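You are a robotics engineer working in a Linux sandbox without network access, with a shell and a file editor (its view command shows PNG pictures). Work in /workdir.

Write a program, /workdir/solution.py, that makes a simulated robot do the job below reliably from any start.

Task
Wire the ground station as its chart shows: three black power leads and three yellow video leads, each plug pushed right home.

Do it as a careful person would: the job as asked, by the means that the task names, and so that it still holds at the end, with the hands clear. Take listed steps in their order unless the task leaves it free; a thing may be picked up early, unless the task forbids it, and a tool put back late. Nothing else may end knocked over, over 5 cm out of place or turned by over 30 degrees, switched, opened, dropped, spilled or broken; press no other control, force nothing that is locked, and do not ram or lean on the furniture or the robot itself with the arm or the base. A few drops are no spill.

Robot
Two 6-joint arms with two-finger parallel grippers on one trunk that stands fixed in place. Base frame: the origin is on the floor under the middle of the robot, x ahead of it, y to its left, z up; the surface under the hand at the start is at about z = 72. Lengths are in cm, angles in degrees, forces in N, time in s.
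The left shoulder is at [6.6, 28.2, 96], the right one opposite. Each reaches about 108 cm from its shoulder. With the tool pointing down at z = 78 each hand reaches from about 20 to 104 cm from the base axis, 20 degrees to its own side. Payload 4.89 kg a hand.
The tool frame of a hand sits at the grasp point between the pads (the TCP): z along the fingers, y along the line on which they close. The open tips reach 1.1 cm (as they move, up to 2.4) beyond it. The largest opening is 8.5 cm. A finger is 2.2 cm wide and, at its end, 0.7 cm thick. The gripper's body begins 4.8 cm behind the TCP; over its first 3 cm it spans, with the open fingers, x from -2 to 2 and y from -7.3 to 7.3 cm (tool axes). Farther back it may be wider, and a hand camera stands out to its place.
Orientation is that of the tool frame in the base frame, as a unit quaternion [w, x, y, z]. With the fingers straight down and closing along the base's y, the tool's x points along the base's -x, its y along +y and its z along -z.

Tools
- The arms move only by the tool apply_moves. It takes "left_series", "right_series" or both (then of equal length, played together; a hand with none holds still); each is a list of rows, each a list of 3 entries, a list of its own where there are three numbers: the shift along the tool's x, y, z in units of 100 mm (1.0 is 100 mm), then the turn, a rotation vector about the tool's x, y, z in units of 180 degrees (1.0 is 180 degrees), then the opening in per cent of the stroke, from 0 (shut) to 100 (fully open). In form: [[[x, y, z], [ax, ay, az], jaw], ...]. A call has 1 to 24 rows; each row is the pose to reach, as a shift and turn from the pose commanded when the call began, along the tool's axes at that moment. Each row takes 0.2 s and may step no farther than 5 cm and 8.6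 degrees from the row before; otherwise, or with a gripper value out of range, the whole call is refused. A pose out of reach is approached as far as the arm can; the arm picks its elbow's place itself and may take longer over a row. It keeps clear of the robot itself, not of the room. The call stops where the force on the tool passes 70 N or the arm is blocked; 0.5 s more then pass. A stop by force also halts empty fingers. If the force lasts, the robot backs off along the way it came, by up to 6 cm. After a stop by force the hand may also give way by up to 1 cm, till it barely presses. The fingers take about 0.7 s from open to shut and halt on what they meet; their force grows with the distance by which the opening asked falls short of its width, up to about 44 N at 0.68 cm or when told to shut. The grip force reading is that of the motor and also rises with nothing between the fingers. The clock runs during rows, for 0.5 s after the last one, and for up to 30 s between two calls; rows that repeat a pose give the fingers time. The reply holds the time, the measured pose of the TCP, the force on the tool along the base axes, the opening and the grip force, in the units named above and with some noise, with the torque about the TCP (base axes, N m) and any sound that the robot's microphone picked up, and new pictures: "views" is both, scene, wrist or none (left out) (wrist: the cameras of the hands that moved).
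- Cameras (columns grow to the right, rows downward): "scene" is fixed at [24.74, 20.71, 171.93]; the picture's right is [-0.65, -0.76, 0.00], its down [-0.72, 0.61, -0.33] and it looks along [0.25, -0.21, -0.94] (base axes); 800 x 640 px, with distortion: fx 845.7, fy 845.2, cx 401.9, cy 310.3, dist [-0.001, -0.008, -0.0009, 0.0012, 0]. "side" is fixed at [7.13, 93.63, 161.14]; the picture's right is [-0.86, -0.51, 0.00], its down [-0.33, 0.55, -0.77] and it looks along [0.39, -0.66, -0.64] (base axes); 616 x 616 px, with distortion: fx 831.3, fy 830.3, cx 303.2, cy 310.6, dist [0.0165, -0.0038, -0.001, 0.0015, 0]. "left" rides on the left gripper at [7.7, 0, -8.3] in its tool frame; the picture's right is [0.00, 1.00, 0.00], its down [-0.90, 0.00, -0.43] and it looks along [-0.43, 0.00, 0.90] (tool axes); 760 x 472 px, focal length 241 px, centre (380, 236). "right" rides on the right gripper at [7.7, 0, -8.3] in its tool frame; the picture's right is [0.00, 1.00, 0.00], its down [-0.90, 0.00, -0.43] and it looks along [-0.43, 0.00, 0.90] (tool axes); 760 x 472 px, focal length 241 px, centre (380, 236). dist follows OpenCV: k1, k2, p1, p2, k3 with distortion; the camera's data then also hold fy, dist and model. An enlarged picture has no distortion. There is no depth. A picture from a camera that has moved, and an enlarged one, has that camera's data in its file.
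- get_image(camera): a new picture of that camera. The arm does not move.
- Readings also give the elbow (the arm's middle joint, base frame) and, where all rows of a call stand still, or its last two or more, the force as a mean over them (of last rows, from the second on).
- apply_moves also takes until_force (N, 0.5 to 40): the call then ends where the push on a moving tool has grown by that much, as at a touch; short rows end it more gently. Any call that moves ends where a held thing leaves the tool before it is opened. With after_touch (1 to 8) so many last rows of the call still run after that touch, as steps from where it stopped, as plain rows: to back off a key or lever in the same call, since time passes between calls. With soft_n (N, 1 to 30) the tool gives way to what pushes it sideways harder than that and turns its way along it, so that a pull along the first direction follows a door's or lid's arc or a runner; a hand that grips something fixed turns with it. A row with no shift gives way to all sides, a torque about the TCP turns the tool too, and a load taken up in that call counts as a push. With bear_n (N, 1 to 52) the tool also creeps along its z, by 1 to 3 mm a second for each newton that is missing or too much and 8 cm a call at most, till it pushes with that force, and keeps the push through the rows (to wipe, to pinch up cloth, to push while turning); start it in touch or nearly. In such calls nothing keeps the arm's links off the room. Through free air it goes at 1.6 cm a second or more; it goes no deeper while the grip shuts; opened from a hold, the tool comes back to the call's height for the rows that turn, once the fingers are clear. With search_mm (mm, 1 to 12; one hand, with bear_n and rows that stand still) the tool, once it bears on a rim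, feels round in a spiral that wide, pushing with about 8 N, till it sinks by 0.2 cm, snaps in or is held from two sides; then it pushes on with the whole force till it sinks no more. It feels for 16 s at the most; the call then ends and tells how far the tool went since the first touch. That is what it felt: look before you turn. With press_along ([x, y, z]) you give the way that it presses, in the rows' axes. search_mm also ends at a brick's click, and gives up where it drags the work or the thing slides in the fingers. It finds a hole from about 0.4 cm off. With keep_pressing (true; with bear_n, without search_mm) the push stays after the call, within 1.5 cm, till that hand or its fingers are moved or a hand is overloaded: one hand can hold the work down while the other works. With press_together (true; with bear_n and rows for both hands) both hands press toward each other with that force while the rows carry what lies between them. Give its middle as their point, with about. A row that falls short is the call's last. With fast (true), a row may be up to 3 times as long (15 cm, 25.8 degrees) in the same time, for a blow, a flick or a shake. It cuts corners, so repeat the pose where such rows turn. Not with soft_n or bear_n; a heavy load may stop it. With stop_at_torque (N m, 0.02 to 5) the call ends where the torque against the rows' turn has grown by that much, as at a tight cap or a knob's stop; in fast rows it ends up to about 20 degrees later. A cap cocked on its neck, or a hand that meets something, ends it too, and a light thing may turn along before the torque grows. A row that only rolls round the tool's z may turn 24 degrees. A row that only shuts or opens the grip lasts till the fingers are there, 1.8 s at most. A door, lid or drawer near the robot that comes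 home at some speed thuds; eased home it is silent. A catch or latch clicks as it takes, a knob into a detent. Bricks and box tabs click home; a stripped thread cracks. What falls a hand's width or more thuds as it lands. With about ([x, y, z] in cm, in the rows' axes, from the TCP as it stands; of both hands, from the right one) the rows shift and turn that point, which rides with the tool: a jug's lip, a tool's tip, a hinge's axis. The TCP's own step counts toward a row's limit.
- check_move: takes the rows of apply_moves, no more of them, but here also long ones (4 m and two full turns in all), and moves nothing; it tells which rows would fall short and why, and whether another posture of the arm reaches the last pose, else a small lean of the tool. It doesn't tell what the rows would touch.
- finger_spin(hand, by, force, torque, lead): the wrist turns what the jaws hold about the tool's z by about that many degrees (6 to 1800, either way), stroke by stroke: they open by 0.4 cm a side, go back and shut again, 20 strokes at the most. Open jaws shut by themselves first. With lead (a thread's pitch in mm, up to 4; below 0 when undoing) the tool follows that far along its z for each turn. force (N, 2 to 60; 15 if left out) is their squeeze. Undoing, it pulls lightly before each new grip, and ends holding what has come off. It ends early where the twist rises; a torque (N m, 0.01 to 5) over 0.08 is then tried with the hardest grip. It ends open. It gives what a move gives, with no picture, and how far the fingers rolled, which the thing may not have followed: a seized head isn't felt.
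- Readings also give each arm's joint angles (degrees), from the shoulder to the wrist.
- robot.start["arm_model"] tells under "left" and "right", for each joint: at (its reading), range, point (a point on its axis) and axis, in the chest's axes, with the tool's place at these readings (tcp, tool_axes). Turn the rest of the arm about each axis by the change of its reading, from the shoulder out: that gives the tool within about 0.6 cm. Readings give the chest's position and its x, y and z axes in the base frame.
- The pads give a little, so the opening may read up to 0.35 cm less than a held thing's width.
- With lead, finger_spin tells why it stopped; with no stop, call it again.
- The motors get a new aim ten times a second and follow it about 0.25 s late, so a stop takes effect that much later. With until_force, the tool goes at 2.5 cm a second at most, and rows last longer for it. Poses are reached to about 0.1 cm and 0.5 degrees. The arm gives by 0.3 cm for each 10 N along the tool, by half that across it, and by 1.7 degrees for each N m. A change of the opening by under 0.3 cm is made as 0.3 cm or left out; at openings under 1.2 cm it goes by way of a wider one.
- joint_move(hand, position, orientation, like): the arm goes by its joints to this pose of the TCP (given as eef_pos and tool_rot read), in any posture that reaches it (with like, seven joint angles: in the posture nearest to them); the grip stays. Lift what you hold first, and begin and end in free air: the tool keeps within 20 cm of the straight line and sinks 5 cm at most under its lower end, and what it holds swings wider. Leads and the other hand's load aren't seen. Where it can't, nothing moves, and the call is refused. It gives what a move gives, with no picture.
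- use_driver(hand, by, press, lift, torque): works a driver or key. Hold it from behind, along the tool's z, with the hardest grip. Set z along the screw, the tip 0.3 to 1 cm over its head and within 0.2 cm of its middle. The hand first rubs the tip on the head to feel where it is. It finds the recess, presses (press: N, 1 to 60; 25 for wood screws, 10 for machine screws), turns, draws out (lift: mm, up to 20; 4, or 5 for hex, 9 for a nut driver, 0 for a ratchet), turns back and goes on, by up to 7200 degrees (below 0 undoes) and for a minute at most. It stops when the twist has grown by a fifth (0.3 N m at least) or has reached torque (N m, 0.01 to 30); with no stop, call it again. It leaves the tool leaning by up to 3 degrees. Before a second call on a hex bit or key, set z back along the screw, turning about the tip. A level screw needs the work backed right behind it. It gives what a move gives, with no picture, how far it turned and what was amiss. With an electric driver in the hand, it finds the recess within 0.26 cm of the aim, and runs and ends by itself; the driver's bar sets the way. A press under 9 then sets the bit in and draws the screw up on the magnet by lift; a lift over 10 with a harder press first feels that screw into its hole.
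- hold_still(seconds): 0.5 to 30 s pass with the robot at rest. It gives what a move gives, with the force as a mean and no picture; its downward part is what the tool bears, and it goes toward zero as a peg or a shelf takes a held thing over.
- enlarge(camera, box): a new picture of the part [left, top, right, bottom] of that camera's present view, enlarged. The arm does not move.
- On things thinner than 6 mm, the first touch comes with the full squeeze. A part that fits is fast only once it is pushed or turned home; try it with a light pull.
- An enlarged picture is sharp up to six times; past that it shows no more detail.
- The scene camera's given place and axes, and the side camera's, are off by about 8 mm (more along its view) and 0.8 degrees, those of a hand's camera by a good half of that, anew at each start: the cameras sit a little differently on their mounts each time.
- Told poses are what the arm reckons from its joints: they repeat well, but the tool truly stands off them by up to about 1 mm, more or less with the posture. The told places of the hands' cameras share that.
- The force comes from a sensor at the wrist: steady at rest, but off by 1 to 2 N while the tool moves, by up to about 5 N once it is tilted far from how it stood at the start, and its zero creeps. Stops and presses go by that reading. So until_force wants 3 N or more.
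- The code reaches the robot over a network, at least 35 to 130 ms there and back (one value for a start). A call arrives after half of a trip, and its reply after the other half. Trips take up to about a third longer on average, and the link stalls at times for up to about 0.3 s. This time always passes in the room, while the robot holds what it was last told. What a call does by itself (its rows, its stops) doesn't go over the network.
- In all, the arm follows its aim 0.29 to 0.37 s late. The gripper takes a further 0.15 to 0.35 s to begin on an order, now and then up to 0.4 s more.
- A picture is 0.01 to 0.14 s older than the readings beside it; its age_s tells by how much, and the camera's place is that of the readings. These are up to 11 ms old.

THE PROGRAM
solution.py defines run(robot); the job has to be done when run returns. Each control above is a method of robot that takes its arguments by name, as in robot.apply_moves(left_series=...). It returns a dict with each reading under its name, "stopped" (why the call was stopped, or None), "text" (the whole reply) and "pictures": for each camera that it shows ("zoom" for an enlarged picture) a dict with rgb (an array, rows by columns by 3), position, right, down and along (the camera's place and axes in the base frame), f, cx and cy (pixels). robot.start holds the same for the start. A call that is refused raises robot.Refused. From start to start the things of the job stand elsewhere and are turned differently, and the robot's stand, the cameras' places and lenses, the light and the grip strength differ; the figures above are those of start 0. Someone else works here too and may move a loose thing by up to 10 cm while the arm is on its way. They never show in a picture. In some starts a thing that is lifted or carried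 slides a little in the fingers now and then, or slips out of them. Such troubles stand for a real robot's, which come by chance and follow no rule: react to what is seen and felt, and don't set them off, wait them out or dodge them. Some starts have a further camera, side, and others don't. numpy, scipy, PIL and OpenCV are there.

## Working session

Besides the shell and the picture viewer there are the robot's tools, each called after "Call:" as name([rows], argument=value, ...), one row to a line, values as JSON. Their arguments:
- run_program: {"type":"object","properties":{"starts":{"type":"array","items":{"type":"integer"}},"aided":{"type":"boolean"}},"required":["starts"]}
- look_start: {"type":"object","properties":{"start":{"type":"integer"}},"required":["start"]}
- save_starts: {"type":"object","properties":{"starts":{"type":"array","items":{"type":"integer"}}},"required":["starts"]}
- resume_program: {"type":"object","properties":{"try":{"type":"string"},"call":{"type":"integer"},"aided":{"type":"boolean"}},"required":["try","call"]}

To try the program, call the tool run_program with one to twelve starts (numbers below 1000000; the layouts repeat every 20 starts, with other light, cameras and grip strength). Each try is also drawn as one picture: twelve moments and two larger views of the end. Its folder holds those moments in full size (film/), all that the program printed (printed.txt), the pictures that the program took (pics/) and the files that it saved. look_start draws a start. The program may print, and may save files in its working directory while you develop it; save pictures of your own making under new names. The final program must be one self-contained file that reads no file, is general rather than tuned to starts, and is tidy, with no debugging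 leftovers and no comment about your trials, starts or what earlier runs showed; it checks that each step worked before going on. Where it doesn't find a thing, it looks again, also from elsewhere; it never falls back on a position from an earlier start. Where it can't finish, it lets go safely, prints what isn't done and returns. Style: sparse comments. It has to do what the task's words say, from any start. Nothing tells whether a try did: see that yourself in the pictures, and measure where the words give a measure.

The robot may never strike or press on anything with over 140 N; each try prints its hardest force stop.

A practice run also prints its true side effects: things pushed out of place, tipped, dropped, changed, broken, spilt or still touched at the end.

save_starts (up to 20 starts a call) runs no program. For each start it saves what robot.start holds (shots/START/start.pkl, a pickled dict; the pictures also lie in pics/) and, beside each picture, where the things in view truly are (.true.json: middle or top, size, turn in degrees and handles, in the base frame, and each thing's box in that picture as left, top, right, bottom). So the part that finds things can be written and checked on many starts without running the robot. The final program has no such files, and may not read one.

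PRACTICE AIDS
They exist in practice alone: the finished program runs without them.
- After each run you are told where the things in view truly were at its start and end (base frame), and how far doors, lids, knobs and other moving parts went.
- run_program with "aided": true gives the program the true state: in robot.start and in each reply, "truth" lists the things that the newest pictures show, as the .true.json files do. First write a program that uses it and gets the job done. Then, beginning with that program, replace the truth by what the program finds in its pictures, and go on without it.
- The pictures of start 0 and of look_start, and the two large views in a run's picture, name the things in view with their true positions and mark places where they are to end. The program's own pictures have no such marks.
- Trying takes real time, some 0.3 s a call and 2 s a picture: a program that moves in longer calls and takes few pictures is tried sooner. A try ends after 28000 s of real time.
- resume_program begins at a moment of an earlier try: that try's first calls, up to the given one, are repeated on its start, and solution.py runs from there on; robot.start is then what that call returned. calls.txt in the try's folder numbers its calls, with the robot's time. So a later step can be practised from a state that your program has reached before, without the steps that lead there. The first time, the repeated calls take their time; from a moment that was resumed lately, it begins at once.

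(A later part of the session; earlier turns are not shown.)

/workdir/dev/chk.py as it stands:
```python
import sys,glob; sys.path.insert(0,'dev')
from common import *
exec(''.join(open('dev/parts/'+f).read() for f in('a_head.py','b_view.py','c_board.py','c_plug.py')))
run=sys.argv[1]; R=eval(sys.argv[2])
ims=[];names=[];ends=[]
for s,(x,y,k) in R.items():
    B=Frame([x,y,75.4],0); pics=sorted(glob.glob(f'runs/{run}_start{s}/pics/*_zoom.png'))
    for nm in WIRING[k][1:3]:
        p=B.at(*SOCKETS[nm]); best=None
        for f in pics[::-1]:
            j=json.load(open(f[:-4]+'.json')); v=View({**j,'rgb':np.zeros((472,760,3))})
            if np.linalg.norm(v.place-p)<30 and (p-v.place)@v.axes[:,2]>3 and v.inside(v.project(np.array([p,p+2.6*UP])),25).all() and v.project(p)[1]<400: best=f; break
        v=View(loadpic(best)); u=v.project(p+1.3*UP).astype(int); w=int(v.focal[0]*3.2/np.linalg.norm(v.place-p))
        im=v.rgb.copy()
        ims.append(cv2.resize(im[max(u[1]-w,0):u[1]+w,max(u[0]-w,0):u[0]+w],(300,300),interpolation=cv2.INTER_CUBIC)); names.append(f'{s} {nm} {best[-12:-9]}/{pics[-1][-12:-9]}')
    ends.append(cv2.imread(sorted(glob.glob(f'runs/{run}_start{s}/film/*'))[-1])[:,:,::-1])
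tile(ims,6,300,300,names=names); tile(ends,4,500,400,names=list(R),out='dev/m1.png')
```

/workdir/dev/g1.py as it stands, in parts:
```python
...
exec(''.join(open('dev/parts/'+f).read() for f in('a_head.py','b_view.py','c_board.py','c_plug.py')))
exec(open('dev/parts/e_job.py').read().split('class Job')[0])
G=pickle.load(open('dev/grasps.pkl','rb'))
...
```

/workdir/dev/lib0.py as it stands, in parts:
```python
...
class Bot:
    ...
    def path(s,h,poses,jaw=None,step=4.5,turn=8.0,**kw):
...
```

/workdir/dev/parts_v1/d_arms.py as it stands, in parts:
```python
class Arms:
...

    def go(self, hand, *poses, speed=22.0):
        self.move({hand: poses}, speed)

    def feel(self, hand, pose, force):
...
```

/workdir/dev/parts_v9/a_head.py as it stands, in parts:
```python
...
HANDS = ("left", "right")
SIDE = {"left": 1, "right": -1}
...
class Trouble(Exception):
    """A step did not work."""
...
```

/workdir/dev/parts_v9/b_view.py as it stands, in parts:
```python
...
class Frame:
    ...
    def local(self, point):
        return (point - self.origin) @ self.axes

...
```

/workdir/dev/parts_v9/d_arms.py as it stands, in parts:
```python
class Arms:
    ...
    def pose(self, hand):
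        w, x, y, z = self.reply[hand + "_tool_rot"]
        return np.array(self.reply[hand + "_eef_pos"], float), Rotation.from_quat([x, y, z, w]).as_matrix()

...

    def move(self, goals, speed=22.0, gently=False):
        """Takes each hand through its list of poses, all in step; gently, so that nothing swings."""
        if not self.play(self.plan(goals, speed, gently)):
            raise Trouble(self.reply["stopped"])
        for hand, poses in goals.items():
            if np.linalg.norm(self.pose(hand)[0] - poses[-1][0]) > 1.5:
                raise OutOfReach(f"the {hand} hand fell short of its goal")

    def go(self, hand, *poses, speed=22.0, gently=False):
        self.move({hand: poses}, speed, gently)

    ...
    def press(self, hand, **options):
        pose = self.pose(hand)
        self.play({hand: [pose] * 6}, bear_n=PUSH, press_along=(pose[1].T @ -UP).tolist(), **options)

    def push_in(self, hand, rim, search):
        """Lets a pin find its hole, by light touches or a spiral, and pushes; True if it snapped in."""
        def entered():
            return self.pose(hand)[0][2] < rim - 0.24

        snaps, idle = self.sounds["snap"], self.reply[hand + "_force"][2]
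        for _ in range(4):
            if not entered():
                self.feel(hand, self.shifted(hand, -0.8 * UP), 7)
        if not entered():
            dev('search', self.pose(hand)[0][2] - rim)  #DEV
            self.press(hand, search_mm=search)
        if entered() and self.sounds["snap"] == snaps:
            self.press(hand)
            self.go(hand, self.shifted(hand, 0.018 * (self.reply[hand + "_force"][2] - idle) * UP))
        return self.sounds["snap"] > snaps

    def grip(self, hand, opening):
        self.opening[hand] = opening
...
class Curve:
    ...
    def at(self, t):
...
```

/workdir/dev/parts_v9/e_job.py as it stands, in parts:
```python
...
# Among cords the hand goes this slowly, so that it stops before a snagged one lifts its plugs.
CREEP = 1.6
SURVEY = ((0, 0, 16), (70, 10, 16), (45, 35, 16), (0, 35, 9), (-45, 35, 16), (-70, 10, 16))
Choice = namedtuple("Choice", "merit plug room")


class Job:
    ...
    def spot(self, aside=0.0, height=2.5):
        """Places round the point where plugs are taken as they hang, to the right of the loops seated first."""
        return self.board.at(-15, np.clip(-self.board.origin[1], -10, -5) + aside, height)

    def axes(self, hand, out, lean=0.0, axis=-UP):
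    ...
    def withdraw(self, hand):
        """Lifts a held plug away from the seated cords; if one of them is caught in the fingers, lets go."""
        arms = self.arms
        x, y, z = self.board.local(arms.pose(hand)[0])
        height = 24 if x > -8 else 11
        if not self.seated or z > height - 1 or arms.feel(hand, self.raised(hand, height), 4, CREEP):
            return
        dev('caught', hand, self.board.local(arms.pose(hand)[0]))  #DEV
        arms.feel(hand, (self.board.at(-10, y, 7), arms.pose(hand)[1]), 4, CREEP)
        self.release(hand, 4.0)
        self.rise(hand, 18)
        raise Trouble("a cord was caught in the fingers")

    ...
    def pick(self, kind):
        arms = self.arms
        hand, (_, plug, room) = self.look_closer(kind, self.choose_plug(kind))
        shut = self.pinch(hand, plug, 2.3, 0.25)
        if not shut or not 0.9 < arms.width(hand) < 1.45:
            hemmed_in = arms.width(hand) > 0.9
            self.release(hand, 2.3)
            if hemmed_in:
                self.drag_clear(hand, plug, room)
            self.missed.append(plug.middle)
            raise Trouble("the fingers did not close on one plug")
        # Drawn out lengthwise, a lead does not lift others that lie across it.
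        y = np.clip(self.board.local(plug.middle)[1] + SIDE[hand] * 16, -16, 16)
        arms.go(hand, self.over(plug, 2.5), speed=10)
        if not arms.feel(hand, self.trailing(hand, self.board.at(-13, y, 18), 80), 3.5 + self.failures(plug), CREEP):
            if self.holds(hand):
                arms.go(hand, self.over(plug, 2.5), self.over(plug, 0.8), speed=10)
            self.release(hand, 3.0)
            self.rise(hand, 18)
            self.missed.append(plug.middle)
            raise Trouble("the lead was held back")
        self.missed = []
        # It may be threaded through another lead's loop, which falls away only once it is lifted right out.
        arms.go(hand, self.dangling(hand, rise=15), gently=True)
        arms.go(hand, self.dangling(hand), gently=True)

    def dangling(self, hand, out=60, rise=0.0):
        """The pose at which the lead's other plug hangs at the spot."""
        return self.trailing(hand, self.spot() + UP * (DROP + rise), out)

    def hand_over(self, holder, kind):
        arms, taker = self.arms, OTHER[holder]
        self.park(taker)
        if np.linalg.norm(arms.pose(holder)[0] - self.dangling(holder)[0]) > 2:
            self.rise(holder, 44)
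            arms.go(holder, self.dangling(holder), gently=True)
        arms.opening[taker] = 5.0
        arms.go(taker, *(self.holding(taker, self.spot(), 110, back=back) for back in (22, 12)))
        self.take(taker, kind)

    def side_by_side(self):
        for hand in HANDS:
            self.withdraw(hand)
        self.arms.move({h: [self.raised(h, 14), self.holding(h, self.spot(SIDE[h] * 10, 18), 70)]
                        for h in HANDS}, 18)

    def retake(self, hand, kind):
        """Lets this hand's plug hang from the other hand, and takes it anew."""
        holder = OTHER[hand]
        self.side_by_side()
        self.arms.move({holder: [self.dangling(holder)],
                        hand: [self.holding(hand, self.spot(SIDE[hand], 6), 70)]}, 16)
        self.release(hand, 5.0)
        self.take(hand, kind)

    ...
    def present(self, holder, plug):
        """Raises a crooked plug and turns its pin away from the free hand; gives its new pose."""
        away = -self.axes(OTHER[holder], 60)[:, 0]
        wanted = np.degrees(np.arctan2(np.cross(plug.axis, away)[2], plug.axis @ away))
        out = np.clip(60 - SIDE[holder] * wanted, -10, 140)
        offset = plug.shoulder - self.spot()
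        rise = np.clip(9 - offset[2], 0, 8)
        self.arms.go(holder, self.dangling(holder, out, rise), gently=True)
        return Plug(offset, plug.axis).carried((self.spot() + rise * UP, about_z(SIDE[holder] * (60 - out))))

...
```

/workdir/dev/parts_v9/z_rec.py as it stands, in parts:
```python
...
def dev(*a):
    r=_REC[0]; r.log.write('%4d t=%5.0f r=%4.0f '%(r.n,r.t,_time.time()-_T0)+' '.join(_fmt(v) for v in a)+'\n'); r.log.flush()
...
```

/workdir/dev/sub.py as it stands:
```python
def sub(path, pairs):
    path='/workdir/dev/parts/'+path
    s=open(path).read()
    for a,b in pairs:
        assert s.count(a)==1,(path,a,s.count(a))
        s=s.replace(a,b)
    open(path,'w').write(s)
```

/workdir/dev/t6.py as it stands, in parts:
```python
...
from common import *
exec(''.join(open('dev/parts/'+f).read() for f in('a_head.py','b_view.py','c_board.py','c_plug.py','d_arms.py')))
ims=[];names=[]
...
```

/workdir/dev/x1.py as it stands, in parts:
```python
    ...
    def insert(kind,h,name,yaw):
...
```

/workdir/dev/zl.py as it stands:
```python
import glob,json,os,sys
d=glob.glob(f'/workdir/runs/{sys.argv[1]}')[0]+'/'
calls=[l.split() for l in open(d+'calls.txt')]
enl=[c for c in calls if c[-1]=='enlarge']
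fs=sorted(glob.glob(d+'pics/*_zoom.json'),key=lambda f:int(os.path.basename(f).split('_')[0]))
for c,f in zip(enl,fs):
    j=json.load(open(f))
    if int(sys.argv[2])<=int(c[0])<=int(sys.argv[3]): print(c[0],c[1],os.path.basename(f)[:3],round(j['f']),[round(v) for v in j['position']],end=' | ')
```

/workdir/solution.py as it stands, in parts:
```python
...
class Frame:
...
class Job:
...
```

View /workdir/dev/m0.png

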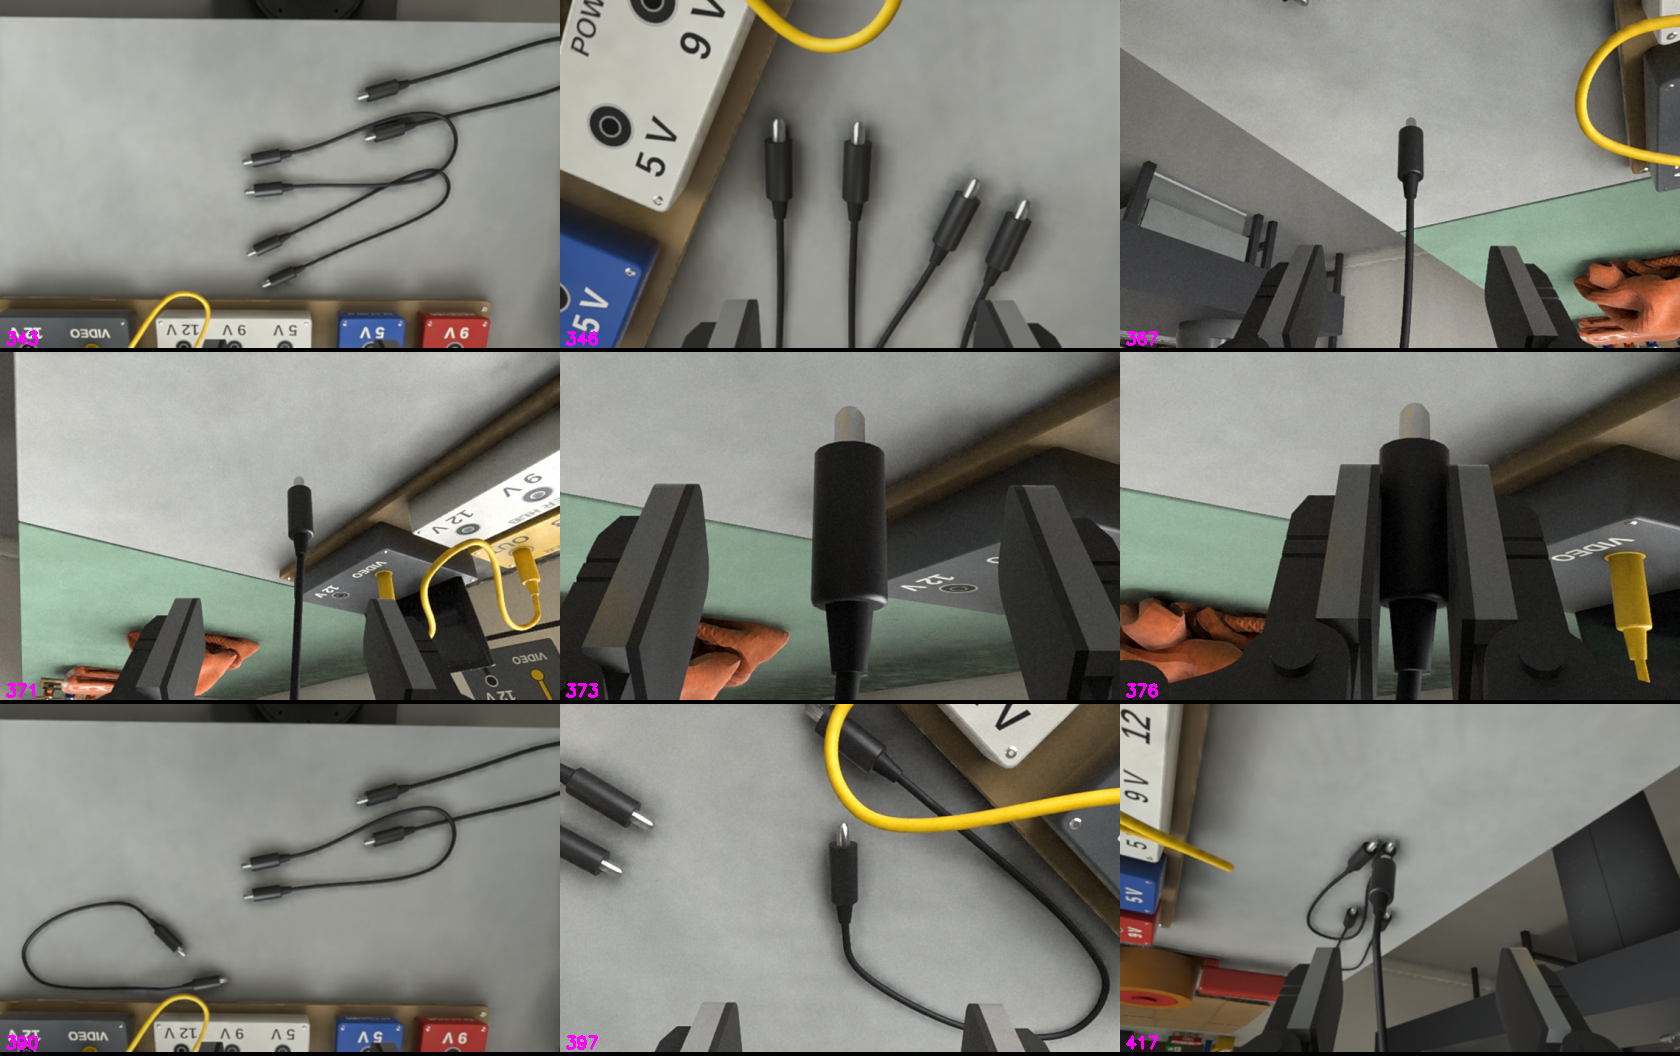

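```bash
cd /workdir/dev; python - <<'EOF'
from sub import sub
sub('d_arms.py',[
('''            self.press(hand, search_mm=search)
        if entered() and self.sounds["snap"] == snaps:
            self.press(hand)
''','''            self.press(hand, search_mm=search)
            if self.sounds["snap"] > snaps:
                return True
        if entered():
            # A plug may snap under a light touch and still stand short of home.
            self.press(hand)
'''),
('''    def move(self, goals, speed=22.0, gently=False):
''','''    def move(self, goals, speed=22.0, gently=False, slack=1.5):
'''),
('''poses[-1][0]) > 1.5:
''','''poses[-1][0]) > slack:
'''),
])
sub('e_job.py',[
('''CREEP = 1.6
''','''CREEP = 1.6
# A hanging plug is still found when the hand that holds its lead falls this far short.
SLACK = 5.0
'''),
('''        """Places round the point where plugs are taken as they hang, to the right of the loops seated first."""
        return self.board.at(-15, np.clip(-self.board.origin[1], -10, -5) + aside, height)
''','''        """Places round the point where plugs are taken as they hang.

        It lies to the right of the loops that are seated first, as far as the left arm's reach allows.
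        """
        x, y, _ = self.board.origin
        across = np.clip(y - 5, min(x - 70, 0), 0)
        return self.board.at(-15, np.clip(across - y, -10, 10) + aside, height)
'''),
('''        dev('caught', hand, self.board.local(arms.pose(hand)[0]))  #DEV
''','''        if "force" not in arms.reply["stopped"]:
            raise Trouble("the lead slipped")
        dev('caught', hand, self.board.local(arms.pose(hand)[0]))  #DEV
'''),
('''        arms.go(hand, self.dangling(hand, rise=15), gently=True)
        arms.go(hand, self.dangling(hand), gently=True)
''','''        self.dangle(hand, rise=15)
        self.dangle(hand)
'''),
('''    def hand_over(self, holder, kind):
''','''    def dangle(self, hand, out=60, rise=0.0):
        self.arms.move({hand: [self.dangling(hand, out, rise)]}, gently=True, slack=SLACK)

    def hand_over(self, holder, kind):
'''),
('''            arms.go(holder, self.dangling(holder), gently=True)
''','''            self.dangle(holder)
'''),
('''                        for h in HANDS}, 18)
''','''                        for h in HANDS}, 18, slack=SLACK)
'''),
('''self.spot(SIDE[hand], 6), 70)]}, 16)
''','''self.spot(SIDE[hand], 6), 70)]}, 16, slack=SLACK)
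'''),
('''        self.arms.go(holder, self.dangling(holder, out, rise), gently=True)
''','''        self.dangle(holder, out, rise)
'''),
])
EOF
grep -n "gently" parts/*.py; cd ..; tail -42 runs/041_start501001/calls.txt | awk 'NR>1{printf "%s:%.1f%s ", $1, $2-p, ($4=="enlarge"?"Z":"")} {p=$2}'; echo; python dev/zl.py 041_start501001 530 574; python dev/scan2.py 2>/dev/null | head -0; grep -h " gap " runs/02[357]*/log.txt | awk '{print $NF}' | sort -n | uniq -c | tr '\n' ';'
```

```text
parts/d_arms.py:45:    def plan(self, goals, speed, gently=False):
parts/d_arms.py:47:        for count in range(ROWS if gently else 1, 400):
parts/d_arms.py:49:            s = s - (1.0 if gently else 0.6) * np.sin(2 * np.pi * s) / (2 * np.pi)
parts/d_arms.py:55:    def move(self, goals, speed=22.0, gently=False, slack=1.5):
parts/d_arms.py:56:        """Takes each hand through its list of poses, all in step; gently, so that nothing swings."""
parts/d_arms.py:57:        if not self.play(self.plan(goals, speed, gently)):
parts/d_arms.py:63:    def go(self, hand, *poses, speed=22.0, gently=False):
parts/d_arms.py:64:        self.move({hand: poses}, speed, gently)
parts/e_job.py:269:        self.arms.move({hand: [self.dangling(hand, out, rise)]}, gently=True, slack=SLACK)
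534:0.9 535:1.5 536:0.1Z 537:5.5 538:0.9 539:5.5 540:1.2 541:3.1 542:1.5 543:1.5 544:0.0Z 545:8.3 546:1.5 547:1.5 548:1.1 549:1.9 550:0.9 551:1.7 552:1.1 553:0.0Z 554:5.6 555:5.4 556:3.3 557:5.5 558:3.5 559:4.5 560:1.4 561:0.1Z 562:6.6 563:1.1 564:1.0 565:1.3 566:1.8 567:0.9 568:1.7 569:1.1 570:0.0Z 571:5.6 572:5.4 573:2.7 574:5.3 
531 1343.5 587 525 [42, 9, 90] | 533 1345.8 589 965 [45, 5, 84] | 536 1348.3 592 965 [45, 5, 84] | 544 1367.5 600 770 [53, -3, 81] | 553 1385.5 609 721 [50, -2, 82] | 561 1414.8 618 770 [54, -23, 83] | 570 1430.3 627 725 [51, -23, 84] |       6 -0.12;     10 -0.10;     56 -0.08;     67 -0.06;     57 -0.04;     47 -0.02;     25 0.00;      1 None;     15 0.02;      4 0.04;      3 0.06;
```

```bash
cd /workdir/dev; python - <<'EOF'
from sub import sub
sub('d_arms.py',[
('''    def go(self, hand, *poses, speed=22.0, gently=False):
        self.move({hand: poses}, speed, gently)
''','''    def go(self, hand, *poses, speed=22.0):
        self.move({hand: poses}, speed)
''')])
EOF
cd ..; dev/build.sh final; rm -rf dev/parts_v10; cp -r dev/parts dev/parts_v10; cp solution.py dev/final_v5.py; awk 'length>120' solution.py | wc -l; grep -n 'DEV\|dev(\|note(' solution.py; python -m pyflakes solution.py 2>&1 | head; diff dev/final_v4.py solution.py; python - <<'EOF'
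import sys; sys.path.insert(0,'/workdir')
import solution as S, numpy as np
j=S.Job.__new__(S.Job)
for o in ((55.4,-10.5),(65.4,-10.5),(65.4,-5.5),(70.4,-.5),(60.4,-.5),(60.4,9.5),(70.4,9.5),(65.4,4.5)):
    j.board=S.Frame([*o,75.4],0); print(o,j.spot().round(1))
EOF
```

```text
1285 /workdir/solution.py
0
python3.13: No module named pyflakes
626c626
<     def move(self, goals, speed=22.0, gently=False):
---
>     def move(self, goals, speed=22.0, gently=False, slack=1.5):
631c631
<             if np.linalg.norm(self.pose(hand)[0] - poses[-1][0]) > 1.5:
---
>             if np.linalg.norm(self.pose(hand)[0] - poses[-1][0]) > slack:
634,635c634,635
<     def go(self, hand, *poses, speed=22.0, gently=False):
<         self.move({hand: poses}, speed, gently)
---
>     def go(self, hand, *poses, speed=22.0):
>         self.move({hand: poses}, speed)
665c665,668
<         if entered() and self.sounds["snap"] == snaps:
---
>             if self.sounds["snap"] > snaps:
>                 return True
>         if entered():
>             # A plug may snap under a light touch and still stand short of home.
729a733,734
> # A hanging plug is still found when the hand that holds its lead falls this far short.
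> SLACK = 5.0
744,745c749,755
<         """Places round the point where plugs are taken as they hang, to the right of the loops seated first."""
<         return self.board.at(-15, np.clip(-self.board.origin[1], -10, -5) + aside, height)
---
>         """Places round the point where plugs are taken as they hang.
> 
>         It lies to the right of the loops that are seated first, as far as the left arm's reach allows.
>         """
>         x, y, _ = self.board.origin
>         across = np.clip(y - 5, min(x - 70, 0), 0)
>         return self.board.at(-15, np.clip(across - y, -10, 10) + aside, height)
808a819,820
>         if "force" not in arms.reply["stopped"]:
>             raise Trouble("the lead slipped")
957,958c969,970
<         arms.go(hand, self.dangling(hand, rise=15), gently=True)
<         arms.go(hand, self.dangling(hand), gently=True)
---
>         self.dangle(hand, rise=15)
>         self.dangle(hand)
963a976,978
>     def dangle(self, hand, out=60, rise=0.0):
>         self.arms.move({hand: [self.dangling(hand, out, rise)]}, gently=True, slack=SLACK)
> 
969c984
<             arms.go(holder, self.dangling(holder), gently=True)
---
>             self.dangle(holder)
978c993
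<                         for h in HANDS}, 18)
---
>                         for h in HANDS}, 18, slack=SLACK)
985c1000
<                         hand: [self.holding(hand, self.spot(SIDE[hand], 6), 70)]}, 16)
---
>                         hand: [self.holding(hand, self.spot(SIDE[hand], 6), 70)]}, 16, slack=SLACK)
1018c1033
<         self.arms.go(holder, self.dangling(holder, out, rise), gently=True)
---
>         self.dangle(holder, out, rise)
(55.4, -10.5) [ 40.4 -14.6  77.9]
(65.4, -10.5) [50.4 -4.6 77.9]
(65.4, -5.5) [50.4 -4.6 77.9]
(70.4, -0.5) [55.4  0.  77.9]
(60.4, -0.5) [45.4 -5.5 77.9]
(60.4, 9.5) [45.4  0.  77.9]
(70.4, 9.5) [55.4  0.  77.9]
(65.4, 4.5) [50.4 -0.5 77.9]
```

Call:
run_program(starts=[523014,534002,545019,556007,567003,578016,589006,590013,601008,612004,623017,634010])

```text
start 523014: the program ran to its end; ended at 1445 s after 554 calls; force stops 0; side effects: none; picture: runs/043_start523014/film.png
truly, at the start (base frame, cm): power lead middle [41.5, 12.9, 72.3]; power plug middle [42.6, 2.6, 72.6], turned -90.0 degrees; power plug middle [45.8, 3.5, 72.6], turned -64.0 degrees; power lead middle [47.8, 2.6, 72.5]; power plug middle [47.5, -7.7, 72.6], turned -173.0 degrees; power plug middle [50.8, -7.3, 72.6], turned -170.0 degrees; power lead middle [53.2, 2.6, 72.3]; power plug middle [56.0, -7.4, 72.6], turned -72.0 degrees; power plug middle [59.1, -6.0, 72.6], turned -51.0 degrees; video lead middle [40.2, -32.3, 72.4]; video plug middle [42.0, -21.3, 72.6], turned 164.0 degrees; video plug middle [46.4, -23.8, 72.6], turned 151.0 degrees; video lead middle [45.3, -24.9, 72.3]; video plug middle [44.2, -14.8, 72.6], turned 173.0 degrees; video plug middle [47.7, -14.2, 72.6], turned -26.0 degrees; video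 lead middle [59.0, -25.5, 72.2]
truly, at the end (base frame, cm): power lead middle [70.8, -22.0, 82.3]; power plug middle [65.4, -15.3, 76.8], turned -66.0 degrees; power plug middle [65.8, -30.0, 76.8], turned 127.0 degrees; power lead middle [61.8, -0.1, 81.1]; power plug middle [65.4, -10.5, 76.8], turned 72.0 degrees; power plug middle [65.6, 10.5, 76.8], turned -58.0 degrees; power lead middle [62.3, -2.3, 85.6]; power plug middle [65.4, -5.7, 76.8], turned 84.0 degrees; power plug middle [65.6, 2.5, 76.8], turned -67.0 degrees; video lead middle [69.1, -0.3, 84.4]; video plug middle [70.6, 10.5, 76.6], turned 86.0 degrees; video plug middle [71.7, -10.5, 76.6], turned -99.0 degrees; video lead middle [70.2, -1.9, 86.8]; video plug middle [70.6, 2.5, 76.6], turned 74.0 degrees; video plug middle [71.7, -5.7, 76.6], turned -90.0 degrees; video lead middle [65.0, -16.6, 79.0]

start 534002: the program ran to its end; ended at 1432 s after 561 calls; force stops 0; side effects: none; picture: runs/043_start534002/film.png
truly, at the start (base frame, cm): power lead middle [49.7, 15.6, 72.4]; power plug middle [46.0, 6.0, 72.6], turned -13.0 degrees; power plug middle [49.1, 5.2, 72.6], turned -9.0 degrees; power lead middle [53.2, 12.8, 72.3]; power plug middle [52.9, 2.3, 72.6], turned -67.0 degrees; power plug middle [56.3, 2.8, 72.6], turned -98.0 degrees; power lead middle [64.0, 22.4, 72.2]; power plug middle [60.4, 12.8, 72.6], turned -52.0 degrees; power plug middle [63.7, 11.9, 72.6], turned -56.0 degrees; video lead middle [48.1, -16.8, 72.3]; video plug middle [45.1, -6.6, 72.6], turned -27.0 degrees; video plug middle [48.5, -6.2, 72.6], turned -139.0 degrees; video lead middle [54.0, -24.2, 72.3]; video plug middle [53.9, -13.6, 72.6], turned -43.0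 degrees; video plug middle [57.2, -14.1, 72.6], turned -155.0 degrees; video lead middle [64.5, -8.8, 72.2]
truly, at the end (base frame, cm): power lead middle [75.9, -12.1, 82.0]; power plug middle [70.4, -5.3, 76.8], turned -70.0 degrees; power plug middle [70.8, -20.0, 76.8], turned 129.0 degrees; power lead middle [67.2, 10.0, 82.9]; power plug middle [70.4, -0.5, 76.8], turned 88.0 degrees; power plug middle [70.6, 20.5, 76.8], turned -72.0 degrees; power lead middle [69.9, 7.8, 86.7]; power plug middle [70.4, 4.3, 76.8], turned 98.0 degrees; power plug middle [70.6, 12.5, 76.8], turned -67.0 degrees; video lead middle [71.3, 7.2, 79.8]; video plug middle [75.6, 12.5, 76.6], turned 74.0 degrees; video plug middle [76.7, 4.3, 76.6], turned -95.0 degrees; video lead middle [78.4, -12.6, 82.6]; video plug middle [70.8, -14.0, 76.6], turned -102.0 degrees; video plug middle [76.7, -5.3, 76.6], turned 46.0 degrees; video lead middle [72.4, 9.7, 80.5]

start 545019: the program ran to its end; ended at 1532 s after 579 calls; force stops 0; side effects: none; picture: runs/043_start545019/film.png
truly, at the start (base frame, cm): power lead middle [44.3, 14.5, 72.2]; power plug middle [45.3, 4.2, 72.6], turned 5.0 degrees; power plug middle [48.6, 5.1, 72.6], turned -5.0 degrees; power lead middle [51.6, 21.4, 72.3]; power plug middle [52.9, 11.1, 72.6], turned -99.0 degrees; power plug middle [56.2, 12.1, 72.6], turned 8.0 degrees; power lead middle [58.2, 12.1, 72.2]; power plug middle [56.8, 1.6, 72.6], turned -149.0 degrees; power plug middle [60.0, 2.8, 72.6], turned -19.0 degrees; video lead middle [44.7, -20.0, 72.3]; video plug middle [45.2, -9.4, 72.6], turned -60.0 degrees; video plug middle [48.5, -10.1, 72.6], turned -159.0 degrees; video lead middle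 [55.5, -19.0, 72.3]; video plug middle [52.9, -8.7, 72.6], turned -68.0 degrees; video plug middle [56.3, -8.4, 72.6], turned -101.0 degrees; video lead middle [61.5, -16.0, 72.3]
truly, at the end (base frame, cm): power lead middle [75.9, -12.1, 82.0]; power plug middle [70.4, -5.3, 76.8], turned -62.0 degrees; power plug middle [70.8, -20.0, 76.8], turned 121.0 degrees; power lead middle [67.1, 10.0, 82.3]; power plug middle [70.4, -0.5, 76.8], turned 74.0 degrees; power plug middle [70.6, 20.5, 76.8], turned -62.0 degrees; power lead middle [70.7, 8.1, 85.3]; power plug middle [70.6, 12.5, 76.8], turned -169.0 degrees; power plug middle [70.4, 4.3, 76.8], turned -151.0 degrees; video lead middle [80.2, 9.7, 79.9]; video plug middle [76.7, -0.5, 76.6], turned -106.0 degrees; video plug middle [75.6, 20.5, 76.6], turned 52.0 degrees; video lead middle [78.4, -12.7, 82.6]; video plug middle [70.8, -14.0, 76.6], turned -106.0 degrees; video plug middle [76.7, -5.3, 76.6], turned 51.0 degrees; video lead middle [71.0, 6.9, 79.8]

start 556007: the program ran to its end; ended at 1447 s after 551 calls; force stops 0; side effects: none; picture: runs/043_start556007/film.png
truly, at the start (base frame, cm): power lead middle [40.1, 10.3, 72.3]; power plug middle [40.9, 0.0, 72.6], turned -73.0 degrees; power plug middle [44.2, 0.8, 72.6], turned -79.0 degrees; power lead middle [48.7, 14.5, 72.3]; power plug middle [47.6, 4.2, 72.6], turned -84.0 degrees; power plug middle [51.0, 4.3, 72.6], turned -90.0 degrees; power lead middle [57.7, 9.3, 72.3]; power plug middle [56.8, -1.1, 72.6], turned -82.0 degrees; power plug middle [60.2, -0.8, 72.6], turned -88.0 degrees; video lead middle [40.9, -29.9, 72.3]; video plug middle [39.7, -19.3, 72.6], turned -37.0 degrees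; video plug middle [43.1, -19.5, 72.6], turned -149.0 degrees; video lead middle [50.6, -20.1, 72.3]; video plug middle [47.9, -9.9, 72.6], turned -28.0 degrees; video plug middle [51.3, -9.5, 72.6], turned -140.0 degrees; video lead middle [57.9, -20.2, 72.3]
truly, at the end (base frame, cm): power lead middle [70.8, -17.1, 82.3]; power plug middle [65.4, -10.3, 76.8], turned -67.0 degrees; power plug middle [65.8, -25.0, 76.8], turned 128.0 degrees; power lead middle [62.1, 5.0, 82.3]; power plug middle [65.4, -5.5, 76.8], turned 77.0 degrees; power plug middle [65.6, 15.5, 76.8], turned -61.0 degrees; power lead middle [63.1, 2.6, 86.1]; power plug middle [65.4, -0.7, 76.8], turned 89.0 degrees; power plug middle [65.6, 7.5, 76.8], turned -68.0 degrees; video lead middle [71.0, 3.4, 86.9]; video plug middle [70.6, 7.5, 76.6], turned 71.0 degrees; video plug middle [71.7, -0.7, 76.6], turned -90.0 degrees; video lead middle [75.2, 4.7, 79.8]; video plug middle [71.7, -5.5, 76.6], turned -107.0 degrees; video plug middle [70.6, 15.5, 76.6], turned 50.0 degrees; video lead middle [65.0, -11.6, 79.0]

start 567003: the program ran to its end; ended at 1426 s after 562 calls; force stops 0; side effects: none; picture: runs/043_start567003/film.png
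truly, at the start (base frame, cm): power lead middle [33.2, 12.1, 72.4]; power plug middle [31.0, 1.9, 72.6], turned 1.0 degrees; power plug middle [34.7, 1.6, 72.6], turned 162.0 degrees; power lead middle [33.1, 4.7, 72.3]; power plug middle [35.3, -5.4, 72.6], turned -150.0 degrees; power plug middle [38.4, -4.2, 72.6], turned -9.0 degrees; power lead middle [48.5, 6.5, 72.3]; power plug middle [46.0, -3.6, 72.6], turned -91.0 degrees; power plug middle [49.4, -3.8, 72.6], turned -97.0 degrees; video lead middle [34.5, -28.6, 72.3]; video plug middle [31.7, -18.4, 72.6], turned -28.0 degrees; video plug middle [35.0, -18.0, 72.6], turned -140.0 degrees; video lead middle [40.0, -25.8, 72.3]; video plug middle [38.3, -15.3, 72.6], turned -30.0 degrees; video plug middle [41.7, -15.3, 72.6], turned -151.0 degrees; video lead middle [44.1, -32.9, 72.3]
truly, at the end (base frame, cm): power lead middle [55.1, -22.5, 86.3]; power plug middle [55.8, -30.0, 76.8], turned 109.0 degrees; power plug middle [55.4, -15.3, 76.8], turned -86.0 degrees; power lead middle [52.1, 0.0, 82.2]; power plug middle [55.4, -10.5, 76.8], turned 77.0 degrees; power plug middle [55.6, 10.5, 76.8], turned -60.0 degrees; power lead middle [53.4, -2.4, 86.2]; power plug middle [55.4, -5.7, 76.8], turned 89.0 degrees; power plug middle [55.6, 2.5, 76.8], turned -69.0 degrees; video lead middle [55.8, -2.5, 78.7]; video plug middle [60.6, 2.5, 76.6], turned 76.0 degrees; video plug middle [61.7, -5.7, 76.6], turned -94.0 degrees; video lead middle [57.3, -0.3, 79.9]; video plug middle [60.6, 10.5, 76.6], turned 101.0 degrees; video plug middle [61.7, -10.5, 76.6], turned -117.0 degrees; video lead middle [55.3, -16.5, 79.3]

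start 578016: the program ran to its end; ended at 1416 s after 563 calls; force stops 0; side effects: none; picture: runs/043_start578016/film.png
truly, at the start (base frame, cm): power lead middle [35.8, 21.3, 72.3]; power plug middle [31.5, 11.8, 72.6], turned -102.0 degrees; power plug middle [34.8, 10.9, 72.6], turned -108.0 degrees; power lead middle [40.9, 13.1, 72.3]; power plug middle [37.9, 3.2, 72.6], turned -94.0 degrees; power plug middle [41.3, 2.7, 72.6], turned -100.0 degrees; power lead middle [48.2, 7.2, 72.3]; power plug middle [47.2, -3.2, 72.6], turned -83.0 degrees; power plug middle [50.6, -3.0, 72.6], turned -89.0 degrees; video lead middle [39.0, -27.9, 72.3]; video plug middle [32.1, -19.8, 72.6], turned 9.0 degrees; video plug middle [35.0, -18.1, 72.6], turned -138.0 degrees; video lead middle [35.5, -15.4, 72.7]; video plug middle [38.2, -5.3, 72.6], turned 169.0 degrees; video plug middle [41.2, -6.7, 72.6], turned 172.0 degrees; video lead middle [49.2, -23.4, 72.2]
truly, at the end (base frame, cm): power lead middle [54.5, 4.9, 85.0]; power plug middle [55.4, -5.5, 76.8], turned 105.0 degrees; power plug middle [55.7, 15.5, 76.9], turned -86.0 degrees; power lead middle [54.5, -17.6, 86.1]; power plug middle [55.8, -25.0, 76.8], turned 98.0 degrees; power plug middle [55.4, -10.3, 76.8], turned -79.0 degrees; power lead middle [52.8, 2.6, 85.9]; power plug middle [55.4, -0.7, 76.8], turned 86.0 degrees; power plug middle [55.6, 7.5, 76.8], turned -68.0 degrees; video lead middle [59.6, 4.8, 84.8]; video plug middle [60.6, 15.5, 76.6], turned 79.0 degrees; video plug middle [61.7, -5.5, 76.6], turned -96.0 degrees; video lead middle [56.5, 2.9, 78.1]; video plug middle [60.6, 7.5, 76.6], turned 121.0 degrees; video plug middle [61.7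, -0.7, 76.6], turned -124.0 degrees; video lead middle [55.5, -11.7, 79.3]

start 589006: the program ran to its end; ended at 1456 s after 568 calls; force stops 0; side effects: none; picture: runs/043_start589006/film.png
truly, at the start (base frame, cm): power lead middle [40.6, 30.1, 72.3]; power plug middle [36.9, 20.4, 72.6], turned 169.0 degrees; power plug middle [40.2, 19.7, 72.6], turned 170.0 degrees; power lead middle [43.8, 33.5, 72.3]; power plug middle [44.7, 23.1, 72.6], turned 156.0 degrees; power plug middle [48.0, 23.9, 72.6], turned -159.0 degrees; power lead middle [54.5, 30.6, 72.2]; power plug middle [52.1, 20.9, 72.6], turned -113.0 degrees; power plug middle [55.4, 20.0, 72.6], turned -21.0 degrees; video lead middle [45.7, 0.6, 72.4]; video plug middle [44.3, 11.4, 72.6], turned -1.0 degrees; video plug middle [47.7, 10.7, 72.6], turned 0.0 degrees; video lead middle [45.1, -6.6, 72.2]; video plug middle [42.9, 3.6, 72.6], turned -171.0 degrees; video plug middle [45.8, 4.1, 72.6], turned -169.0 degrees; video lead middle [52.7, -13.4, 72.3]
truly, at the end (base frame, cm): power lead middle [59.4, -2.3, 86.2]; power plug middle [60.8, -10.0, 76.8], turned 94.0 degrees; power plug middle [60.4, 4.7, 76.8], turned -101.0 degrees; power lead middle [57.1, 20.0, 82.6]; power plug middle [60.4, 9.5, 76.8], turned 83.0 degrees; power plug middle [60.6, 30.5, 76.8], turned -68.0 degrees; power lead middle [57.0, 18.6, 78.9]; power plug middle [60.4, 14.3, 76.8], turned 10.0 degrees; power plug middle [60.6, 22.5, 76.8], turned -56.0 degrees; video lead middle [62.5, 19.9, 79.9]; video plug middle [65.6, 30.5, 76.6], turned 88.0 degrees; video plug middle [66.7, 9.5, 76.6], turned -110.0 degrees; video lead middle [68.4, -2.6, 82.5]; video plug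 middle [60.8, -4.0, 76.6], turned -106.0 degrees; video plug middle [66.7, 4.7, 76.6], turned 49.0 degrees; video lead middle [61.2, 17.3, 78.8]

start 590013: the program ran to its end; ended at 1503 s after 590 calls; force stops 0; side effects: none; picture: runs/043_start590013/film.png
truly, at the start (base frame, cm): power lead middle [52.6, 34.8, 72.3]; power plug middle [47.8, 25.6, 72.6], turned -87.0 degrees; power plug middle [51.1, 24.5, 72.6], turned -96.0 degrees; power lead middle [46.8, 22.7, 72.6]; power plug middle [48.7, 12.5, 72.6], turned 15.0 degrees; power plug middle [51.8, 13.8, 72.6], turned 19.0 degrees; power lead middle [58.9, 21.8, 72.3]; power plug middle [60.8, 11.6, 72.6], turned -67.0 degrees; power plug middle [64.0, 12.8, 72.6], turned -72.0 degrees; video lead middle [48.0, -8.2, 72.3]; video plug middle [45.2, 2.0, 72.6], turned -28.0 degrees; video plug middle [48.6, 2.4, 72.6], turned -140.0 degrees; video lead middle [54.5, -5.3, 72.3]; video plug middle [53.5, 5.3, 72.6], turned -38.0 degrees; video plug middle [56.9, 5.0, 72.6], turned -150.0 degrees; video lead middle [63.5, -5.3, 72.3]
truly, at the end (base frame, cm): power lead middle [69.5, -2.5, 86.2]; power plug middle [70.8, -10.0, 76.8], turned 106.0 degrees; power plug middle [70.5, 4.7, 76.9], turned -90.0 degrees; power lead middle [75.0, 20.2, 81.3]; power plug middle [70.6, 30.5, 76.8], turned -50.0 degrees; power plug middle [70.4, 9.5, 76.8], turned 134.0 degrees; power lead middle [69.3, 18.0, 86.7]; power plug middle [70.4, 14.3, 76.8], turned 111.0 degrees; power plug middle [70.5, 22.5, 76.8], turned -78.0 degrees; video lead middle [78.5, -2.6, 82.6]; video plug middle [70.8, -4.0, 76.6], turned -108.0 degrees; video plug middle [76.7, 4.7, 76.6],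 turned 52.0 degrees; video lead middle [72.5, 19.8, 79.6]; video plug middle [75.6, 30.5, 76.6], turned 93.0 degrees; video plug middle [76.7, 9.5, 76.6], turned -106.0 degrees; video lead middle [71.4, 17.3, 78.8]
advance: stopped in row 7 (right hand): the held thing left the tool; the commanded pose is now the measured one

start 601008: the program ran to its end; ended at 1432 s after 567 calls; force stops 0; side effects: none; picture: runs/043_start601008/film.png
truly, at the start (base frame, cm): power lead middle [49.3, 26.2, 72.3]; power plug middle [45.8, 16.4, 72.6], turned -97.0 degrees; power plug middle [49.1, 15.8, 72.6], turned -103.0 degrees; power lead middle [55.9, 17.5, 72.3]; power plug middle [52.2, 7.8, 72.6], turned -98.0 degrees; power plug middle [55.6, 7.1, 72.6], turned -104.0 degrees; power lead middle [63.6, 17.4, 72.3]; power plug middle [61.6, 7.2, 72.6], turned -88.0 degrees; power plug middle [65.0, 7.1, 72.6], turned -94.0 degrees; video lead middle [51.1, -14.2, 72.3]; video plug middle [46.0, -4.5, 72.6], turned -157.0 degrees; video plug middle [49.4, -4.1, 72.6], turned -160.0 degrees; video lead middle [56.0, -11.0, 72.3]; video plug middle [54.0, -0.6, 72.6], turned -4.0 degrees; video plug middle [57.3, -0.4, 72.6], turned -159.0 degrees; video lead middle [63.9, -12.2, 72.2]
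truly, at the end (base frame, cm): power lead middle [74.4, 15.2, 82.8]; power plug middle [70.6, 25.5, 76.8], turned -68.0 degrees; power plug middle [70.4, 4.5, 76.8], turned 127.0 degrees; power lead middle [75.8, -7.0, 82.3]; power plug middle [70.4, -0.3, 76.8], turned -72.0 degrees; power plug middle [70.8, -15.0, 76.8], turned 133.0 degrees; power lead middle [67.7, 12.6, 85.8]; power plug middle [70.4, 9.3, 76.8], turned 92.0 degrees; power plug middle [70.6, 17.5, 76.8], turned -69.0 degrees; video lead middle [73.4, 14.9, 83.6]; video plug middle [75.6, 25.5, 76.6], turned 75.0 degrees; video plug middle [76.7, 4.5, 76.6], turned -94.0 degrees; video lead middle [81.7, 12.8, 79.8]; video plug middle [76.7, 9.3, 76.6], turned -105.0 degrees; video plug middle [75.6, 17.5, 76.6], turned 48.0 degrees; video lead middle [70.1, -1.6, 79.0]

start 612004: the program ran to its end; ended at 1456 s after 571 calls; force stops 0; side effects: none; picture: runs/043_start612004/film.png
truly, at the start (base frame, cm): power lead middle [37.2, 27.6, 72.4]; power plug middle [31.5, 18.8, 72.6], turned -21.0 degrees; power plug middle [34.8, 17.6, 72.6], turned -17.0 degrees; power lead middle [38.5, 21.1, 72.3]; power plug middle [38.5, 10.6, 72.6], turned -44.0 degrees; power plug middle [41.9, 11.3, 72.6], turned -92.0 degrees; power lead middle [48.1, 17.4, 72.3]; power plug middle [45.5, 7.3, 72.6], turned -92.0 degrees; power plug middle [48.9, 7.0, 72.6], turned -97.0 degrees; video lead middle [32.6, -3.8, 72.3]; video plug middle [30.8, 6.6, 72.6], turned -72.0 degrees; video plug middle [34.2, 6.7, 72.6], turned -172.0 degrees; video lead middle [38.0, -10.8, 72.4]; video plug middle [39.2, -0.4, 72.6], turned 178.0 degrees; video plug middle [42.6, -1.8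, 72.7], turned -2.0 degrees; video lead middle [48.1, -11.7, 72.3]
truly, at the end (base frame, cm): power lead middle [54.1, 15.0, 84.9]; power plug middle [55.5, 4.5, 76.9], turned 95.0 degrees; power plug middle [55.6, 25.5, 76.8], turned -77.0 degrees; power lead middle [60.9, -6.9, 82.3]; power plug middle [55.4, -0.3, 76.8], turned -74.0 degrees; power plug middle [55.8, -15.0, 76.8], turned 135.0 degrees; power lead middle [49.9, 13.4, 81.6]; power plug middle [55.5, 9.3, 76.9], turned 93.0 degrees; power plug middle [55.6, 17.5, 76.8], turned -73.0 degrees; video lead middle [59.9, 13.2, 86.7]; video plug middle [60.6, 17.5, 76.6], turned 73.0 degrees; video plug middle [61.7, 9.3, 76.6], turned -92.0 degrees; video lead middle [65.1, 14.5, 80.1]; video plug middle [60.6, 25.5, 76.6], turned -130.0 degrees; video plug middle [61.7, 4.5, 76.6], turned 59.0 degrees; video lead middle [55.0, -1.7, 79.0]

start 623017: the program ran to its end; ended at 1473 s after 571 calls; force stops 0; side effects: none; picture: runs/043_start623017/film.png
truly, at the start (base frame, cm): power lead middle [41.3, 35.8, 72.3]; power plug middle [41.8, 25.4, 72.6], turned -75.0 degrees; power plug middle [45.1, 26.1, 72.6], turned -81.0 degrees; power lead middle [47.5, 35.2, 72.3]; power plug middle [49.3, 25.0, 72.6], turned -81.0 degrees; power plug middle [52.5, 26.1, 72.6], turned -73.0 degrees; power lead middle [58.6, 27.3, 72.2]; power plug middle [55.0, 17.7, 72.6], turned -52.0 degrees; power plug middle [58.3, 16.8, 72.6], turned -69.0 degrees; video lead middle [47.5, 2.8, 72.3]; video plug middle [42.7, 12.3, 72.6], turned -11.0 degrees; video plug middle [46.0, 13.3, 72.6], turned 0.0 degrees; video lead middle [54.8, -3.5, 72.3]; video plug middle [47.7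, 4.4, 72.6], turned 133.0 degrees; video plug middle [50.6, 6.2, 72.6], turned -6.0 degrees; video lead middle [59.0, -4.5, 72.7]
truly, at the end (base frame, cm): power lead middle [69.5, 20.2, 83.0]; power plug middle [65.7, 30.5, 76.9], turned -70.0 degrees; power plug middle [65.4, 9.5, 76.8], turned 129.0 degrees; power lead middle [61.0, -2.5, 80.9]; power plug middle [65.8, -10.0, 76.8], turned 78.0 degrees; power plug middle [65.5, 4.7, 76.9], turned -69.0 degrees; power lead middle [61.2, 15.8, 84.0]; power plug middle [65.4, 14.4, 76.9], turned 80.0 degrees; power plug middle [65.5, 22.5, 76.9], turned -65.0 degrees; video lead middle [75.9, 18.3, 84.5]; video plug middle [70.6, 22.5, 76.6], turned 70.0 degrees; video plug middle [71.7, 14.3, 76.6], turned -85.0 degrees; video lead middle [73.5, -2.5, 82.5]; video plug middle [65.8, -4.0, 76.6], turned -108.0 degrees; video plug middle [71.7, 4.7, 76.6], turned 52.0 degrees; video lead middle [66.9, 21.6, 78.9]

start 634010: the program ran to its end; ended at 1399 s after 560 calls; force stops 0; side effects: none; picture: runs/043_start634010/film.png
truly, at the start (base frame, cm): power lead middle [42.1, 21.5, 72.3]; power plug middle [41.3, 11.1, 72.6], turned -82.0 degrees; power plug middle [44.7, 11.4, 72.6], turned -88.0 degrees; power lead middle [52.6, 24.9, 72.3]; power plug middle [49.2, 15.0, 72.6], turned 180.0 degrees; power plug middle [52.6, 14.5, 72.6], turned -22.0 degrees; power lead middle [56.2, 13.4, 72.2]; power plug middle [57.0, 2.9, 72.6], turned -142.0 degrees; power plug middle [60.1, 4.2, 72.6], turned -41.0 degrees; video lead middle [52.4, -6.5, 72.6]; video plug middle [47.7, 2.8, 72.6], turned -47.0 degrees; video plug middle [50.9, 3.9, 72.6], turned -134.0 degrees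; video lead middle [45.2, -14.7, 72.3]; video plug middle [47.5, -4.3, 72.6], turned -101.0 degrees; video plug middle [50.7, -5.6, 72.6], turned -36.0 degrees; video lead middle [58.3, -17.3, 72.2]
truly, at the end (base frame, cm): power lead middle [70.9, -12.0, 82.4]; power plug middle [65.4, -5.3, 76.8], turned -61.0 degrees; power plug middle [65.8, -20.0, 76.8], turned 123.0 degrees; power lead middle [69.8, 10.4, 81.4]; power plug middle [65.6, 20.5, 76.8], turned -64.0 degrees; power plug middle [65.4, -0.5, 76.8], turned 123.0 degrees; power lead middle [64.9, 7.8, 86.7]; power plug middle [65.4, 4.3, 76.8], turned 89.0 degrees; power plug middle [65.6, 12.5, 76.8], turned -84.0 degrees; video lead middle [66.3, 8.2, 78.1]; video plug middle [70.6, 12.5, 76.6], turned 111.0 degrees; video plug middle [71.7, 4.3, 76.6], turned -113.0 degrees; video lead middle [66.9, 10.0, 78.8]; video plug middle [70.6, 20.5, 76.6], turned 104.0 degrees; video plug middle [71.7, -0.5, 76.6], turned -120.0 degrees; video lead middle [65.1, -6.7, 79.0]
```

```bash
cd /workdir; python dev/chk.py 043 "{523014:(65.4,-10.5,2),534002:(70.4,-.5,1),545019:(70.4,-.5,0),556007:(65.4,-5.5,2),567003:(55.4,-10.5,2),578016:(55.4,-5.5,2),589006:(60.4,9.5,0),590013:(70.4,9.5,0),601008:(70.4,4.5,2),612004:(55.4,4.5,2),623017:(65.4,9.5,1),634010:(65.4,-.5,2)}"
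```

```text
(no output)
```

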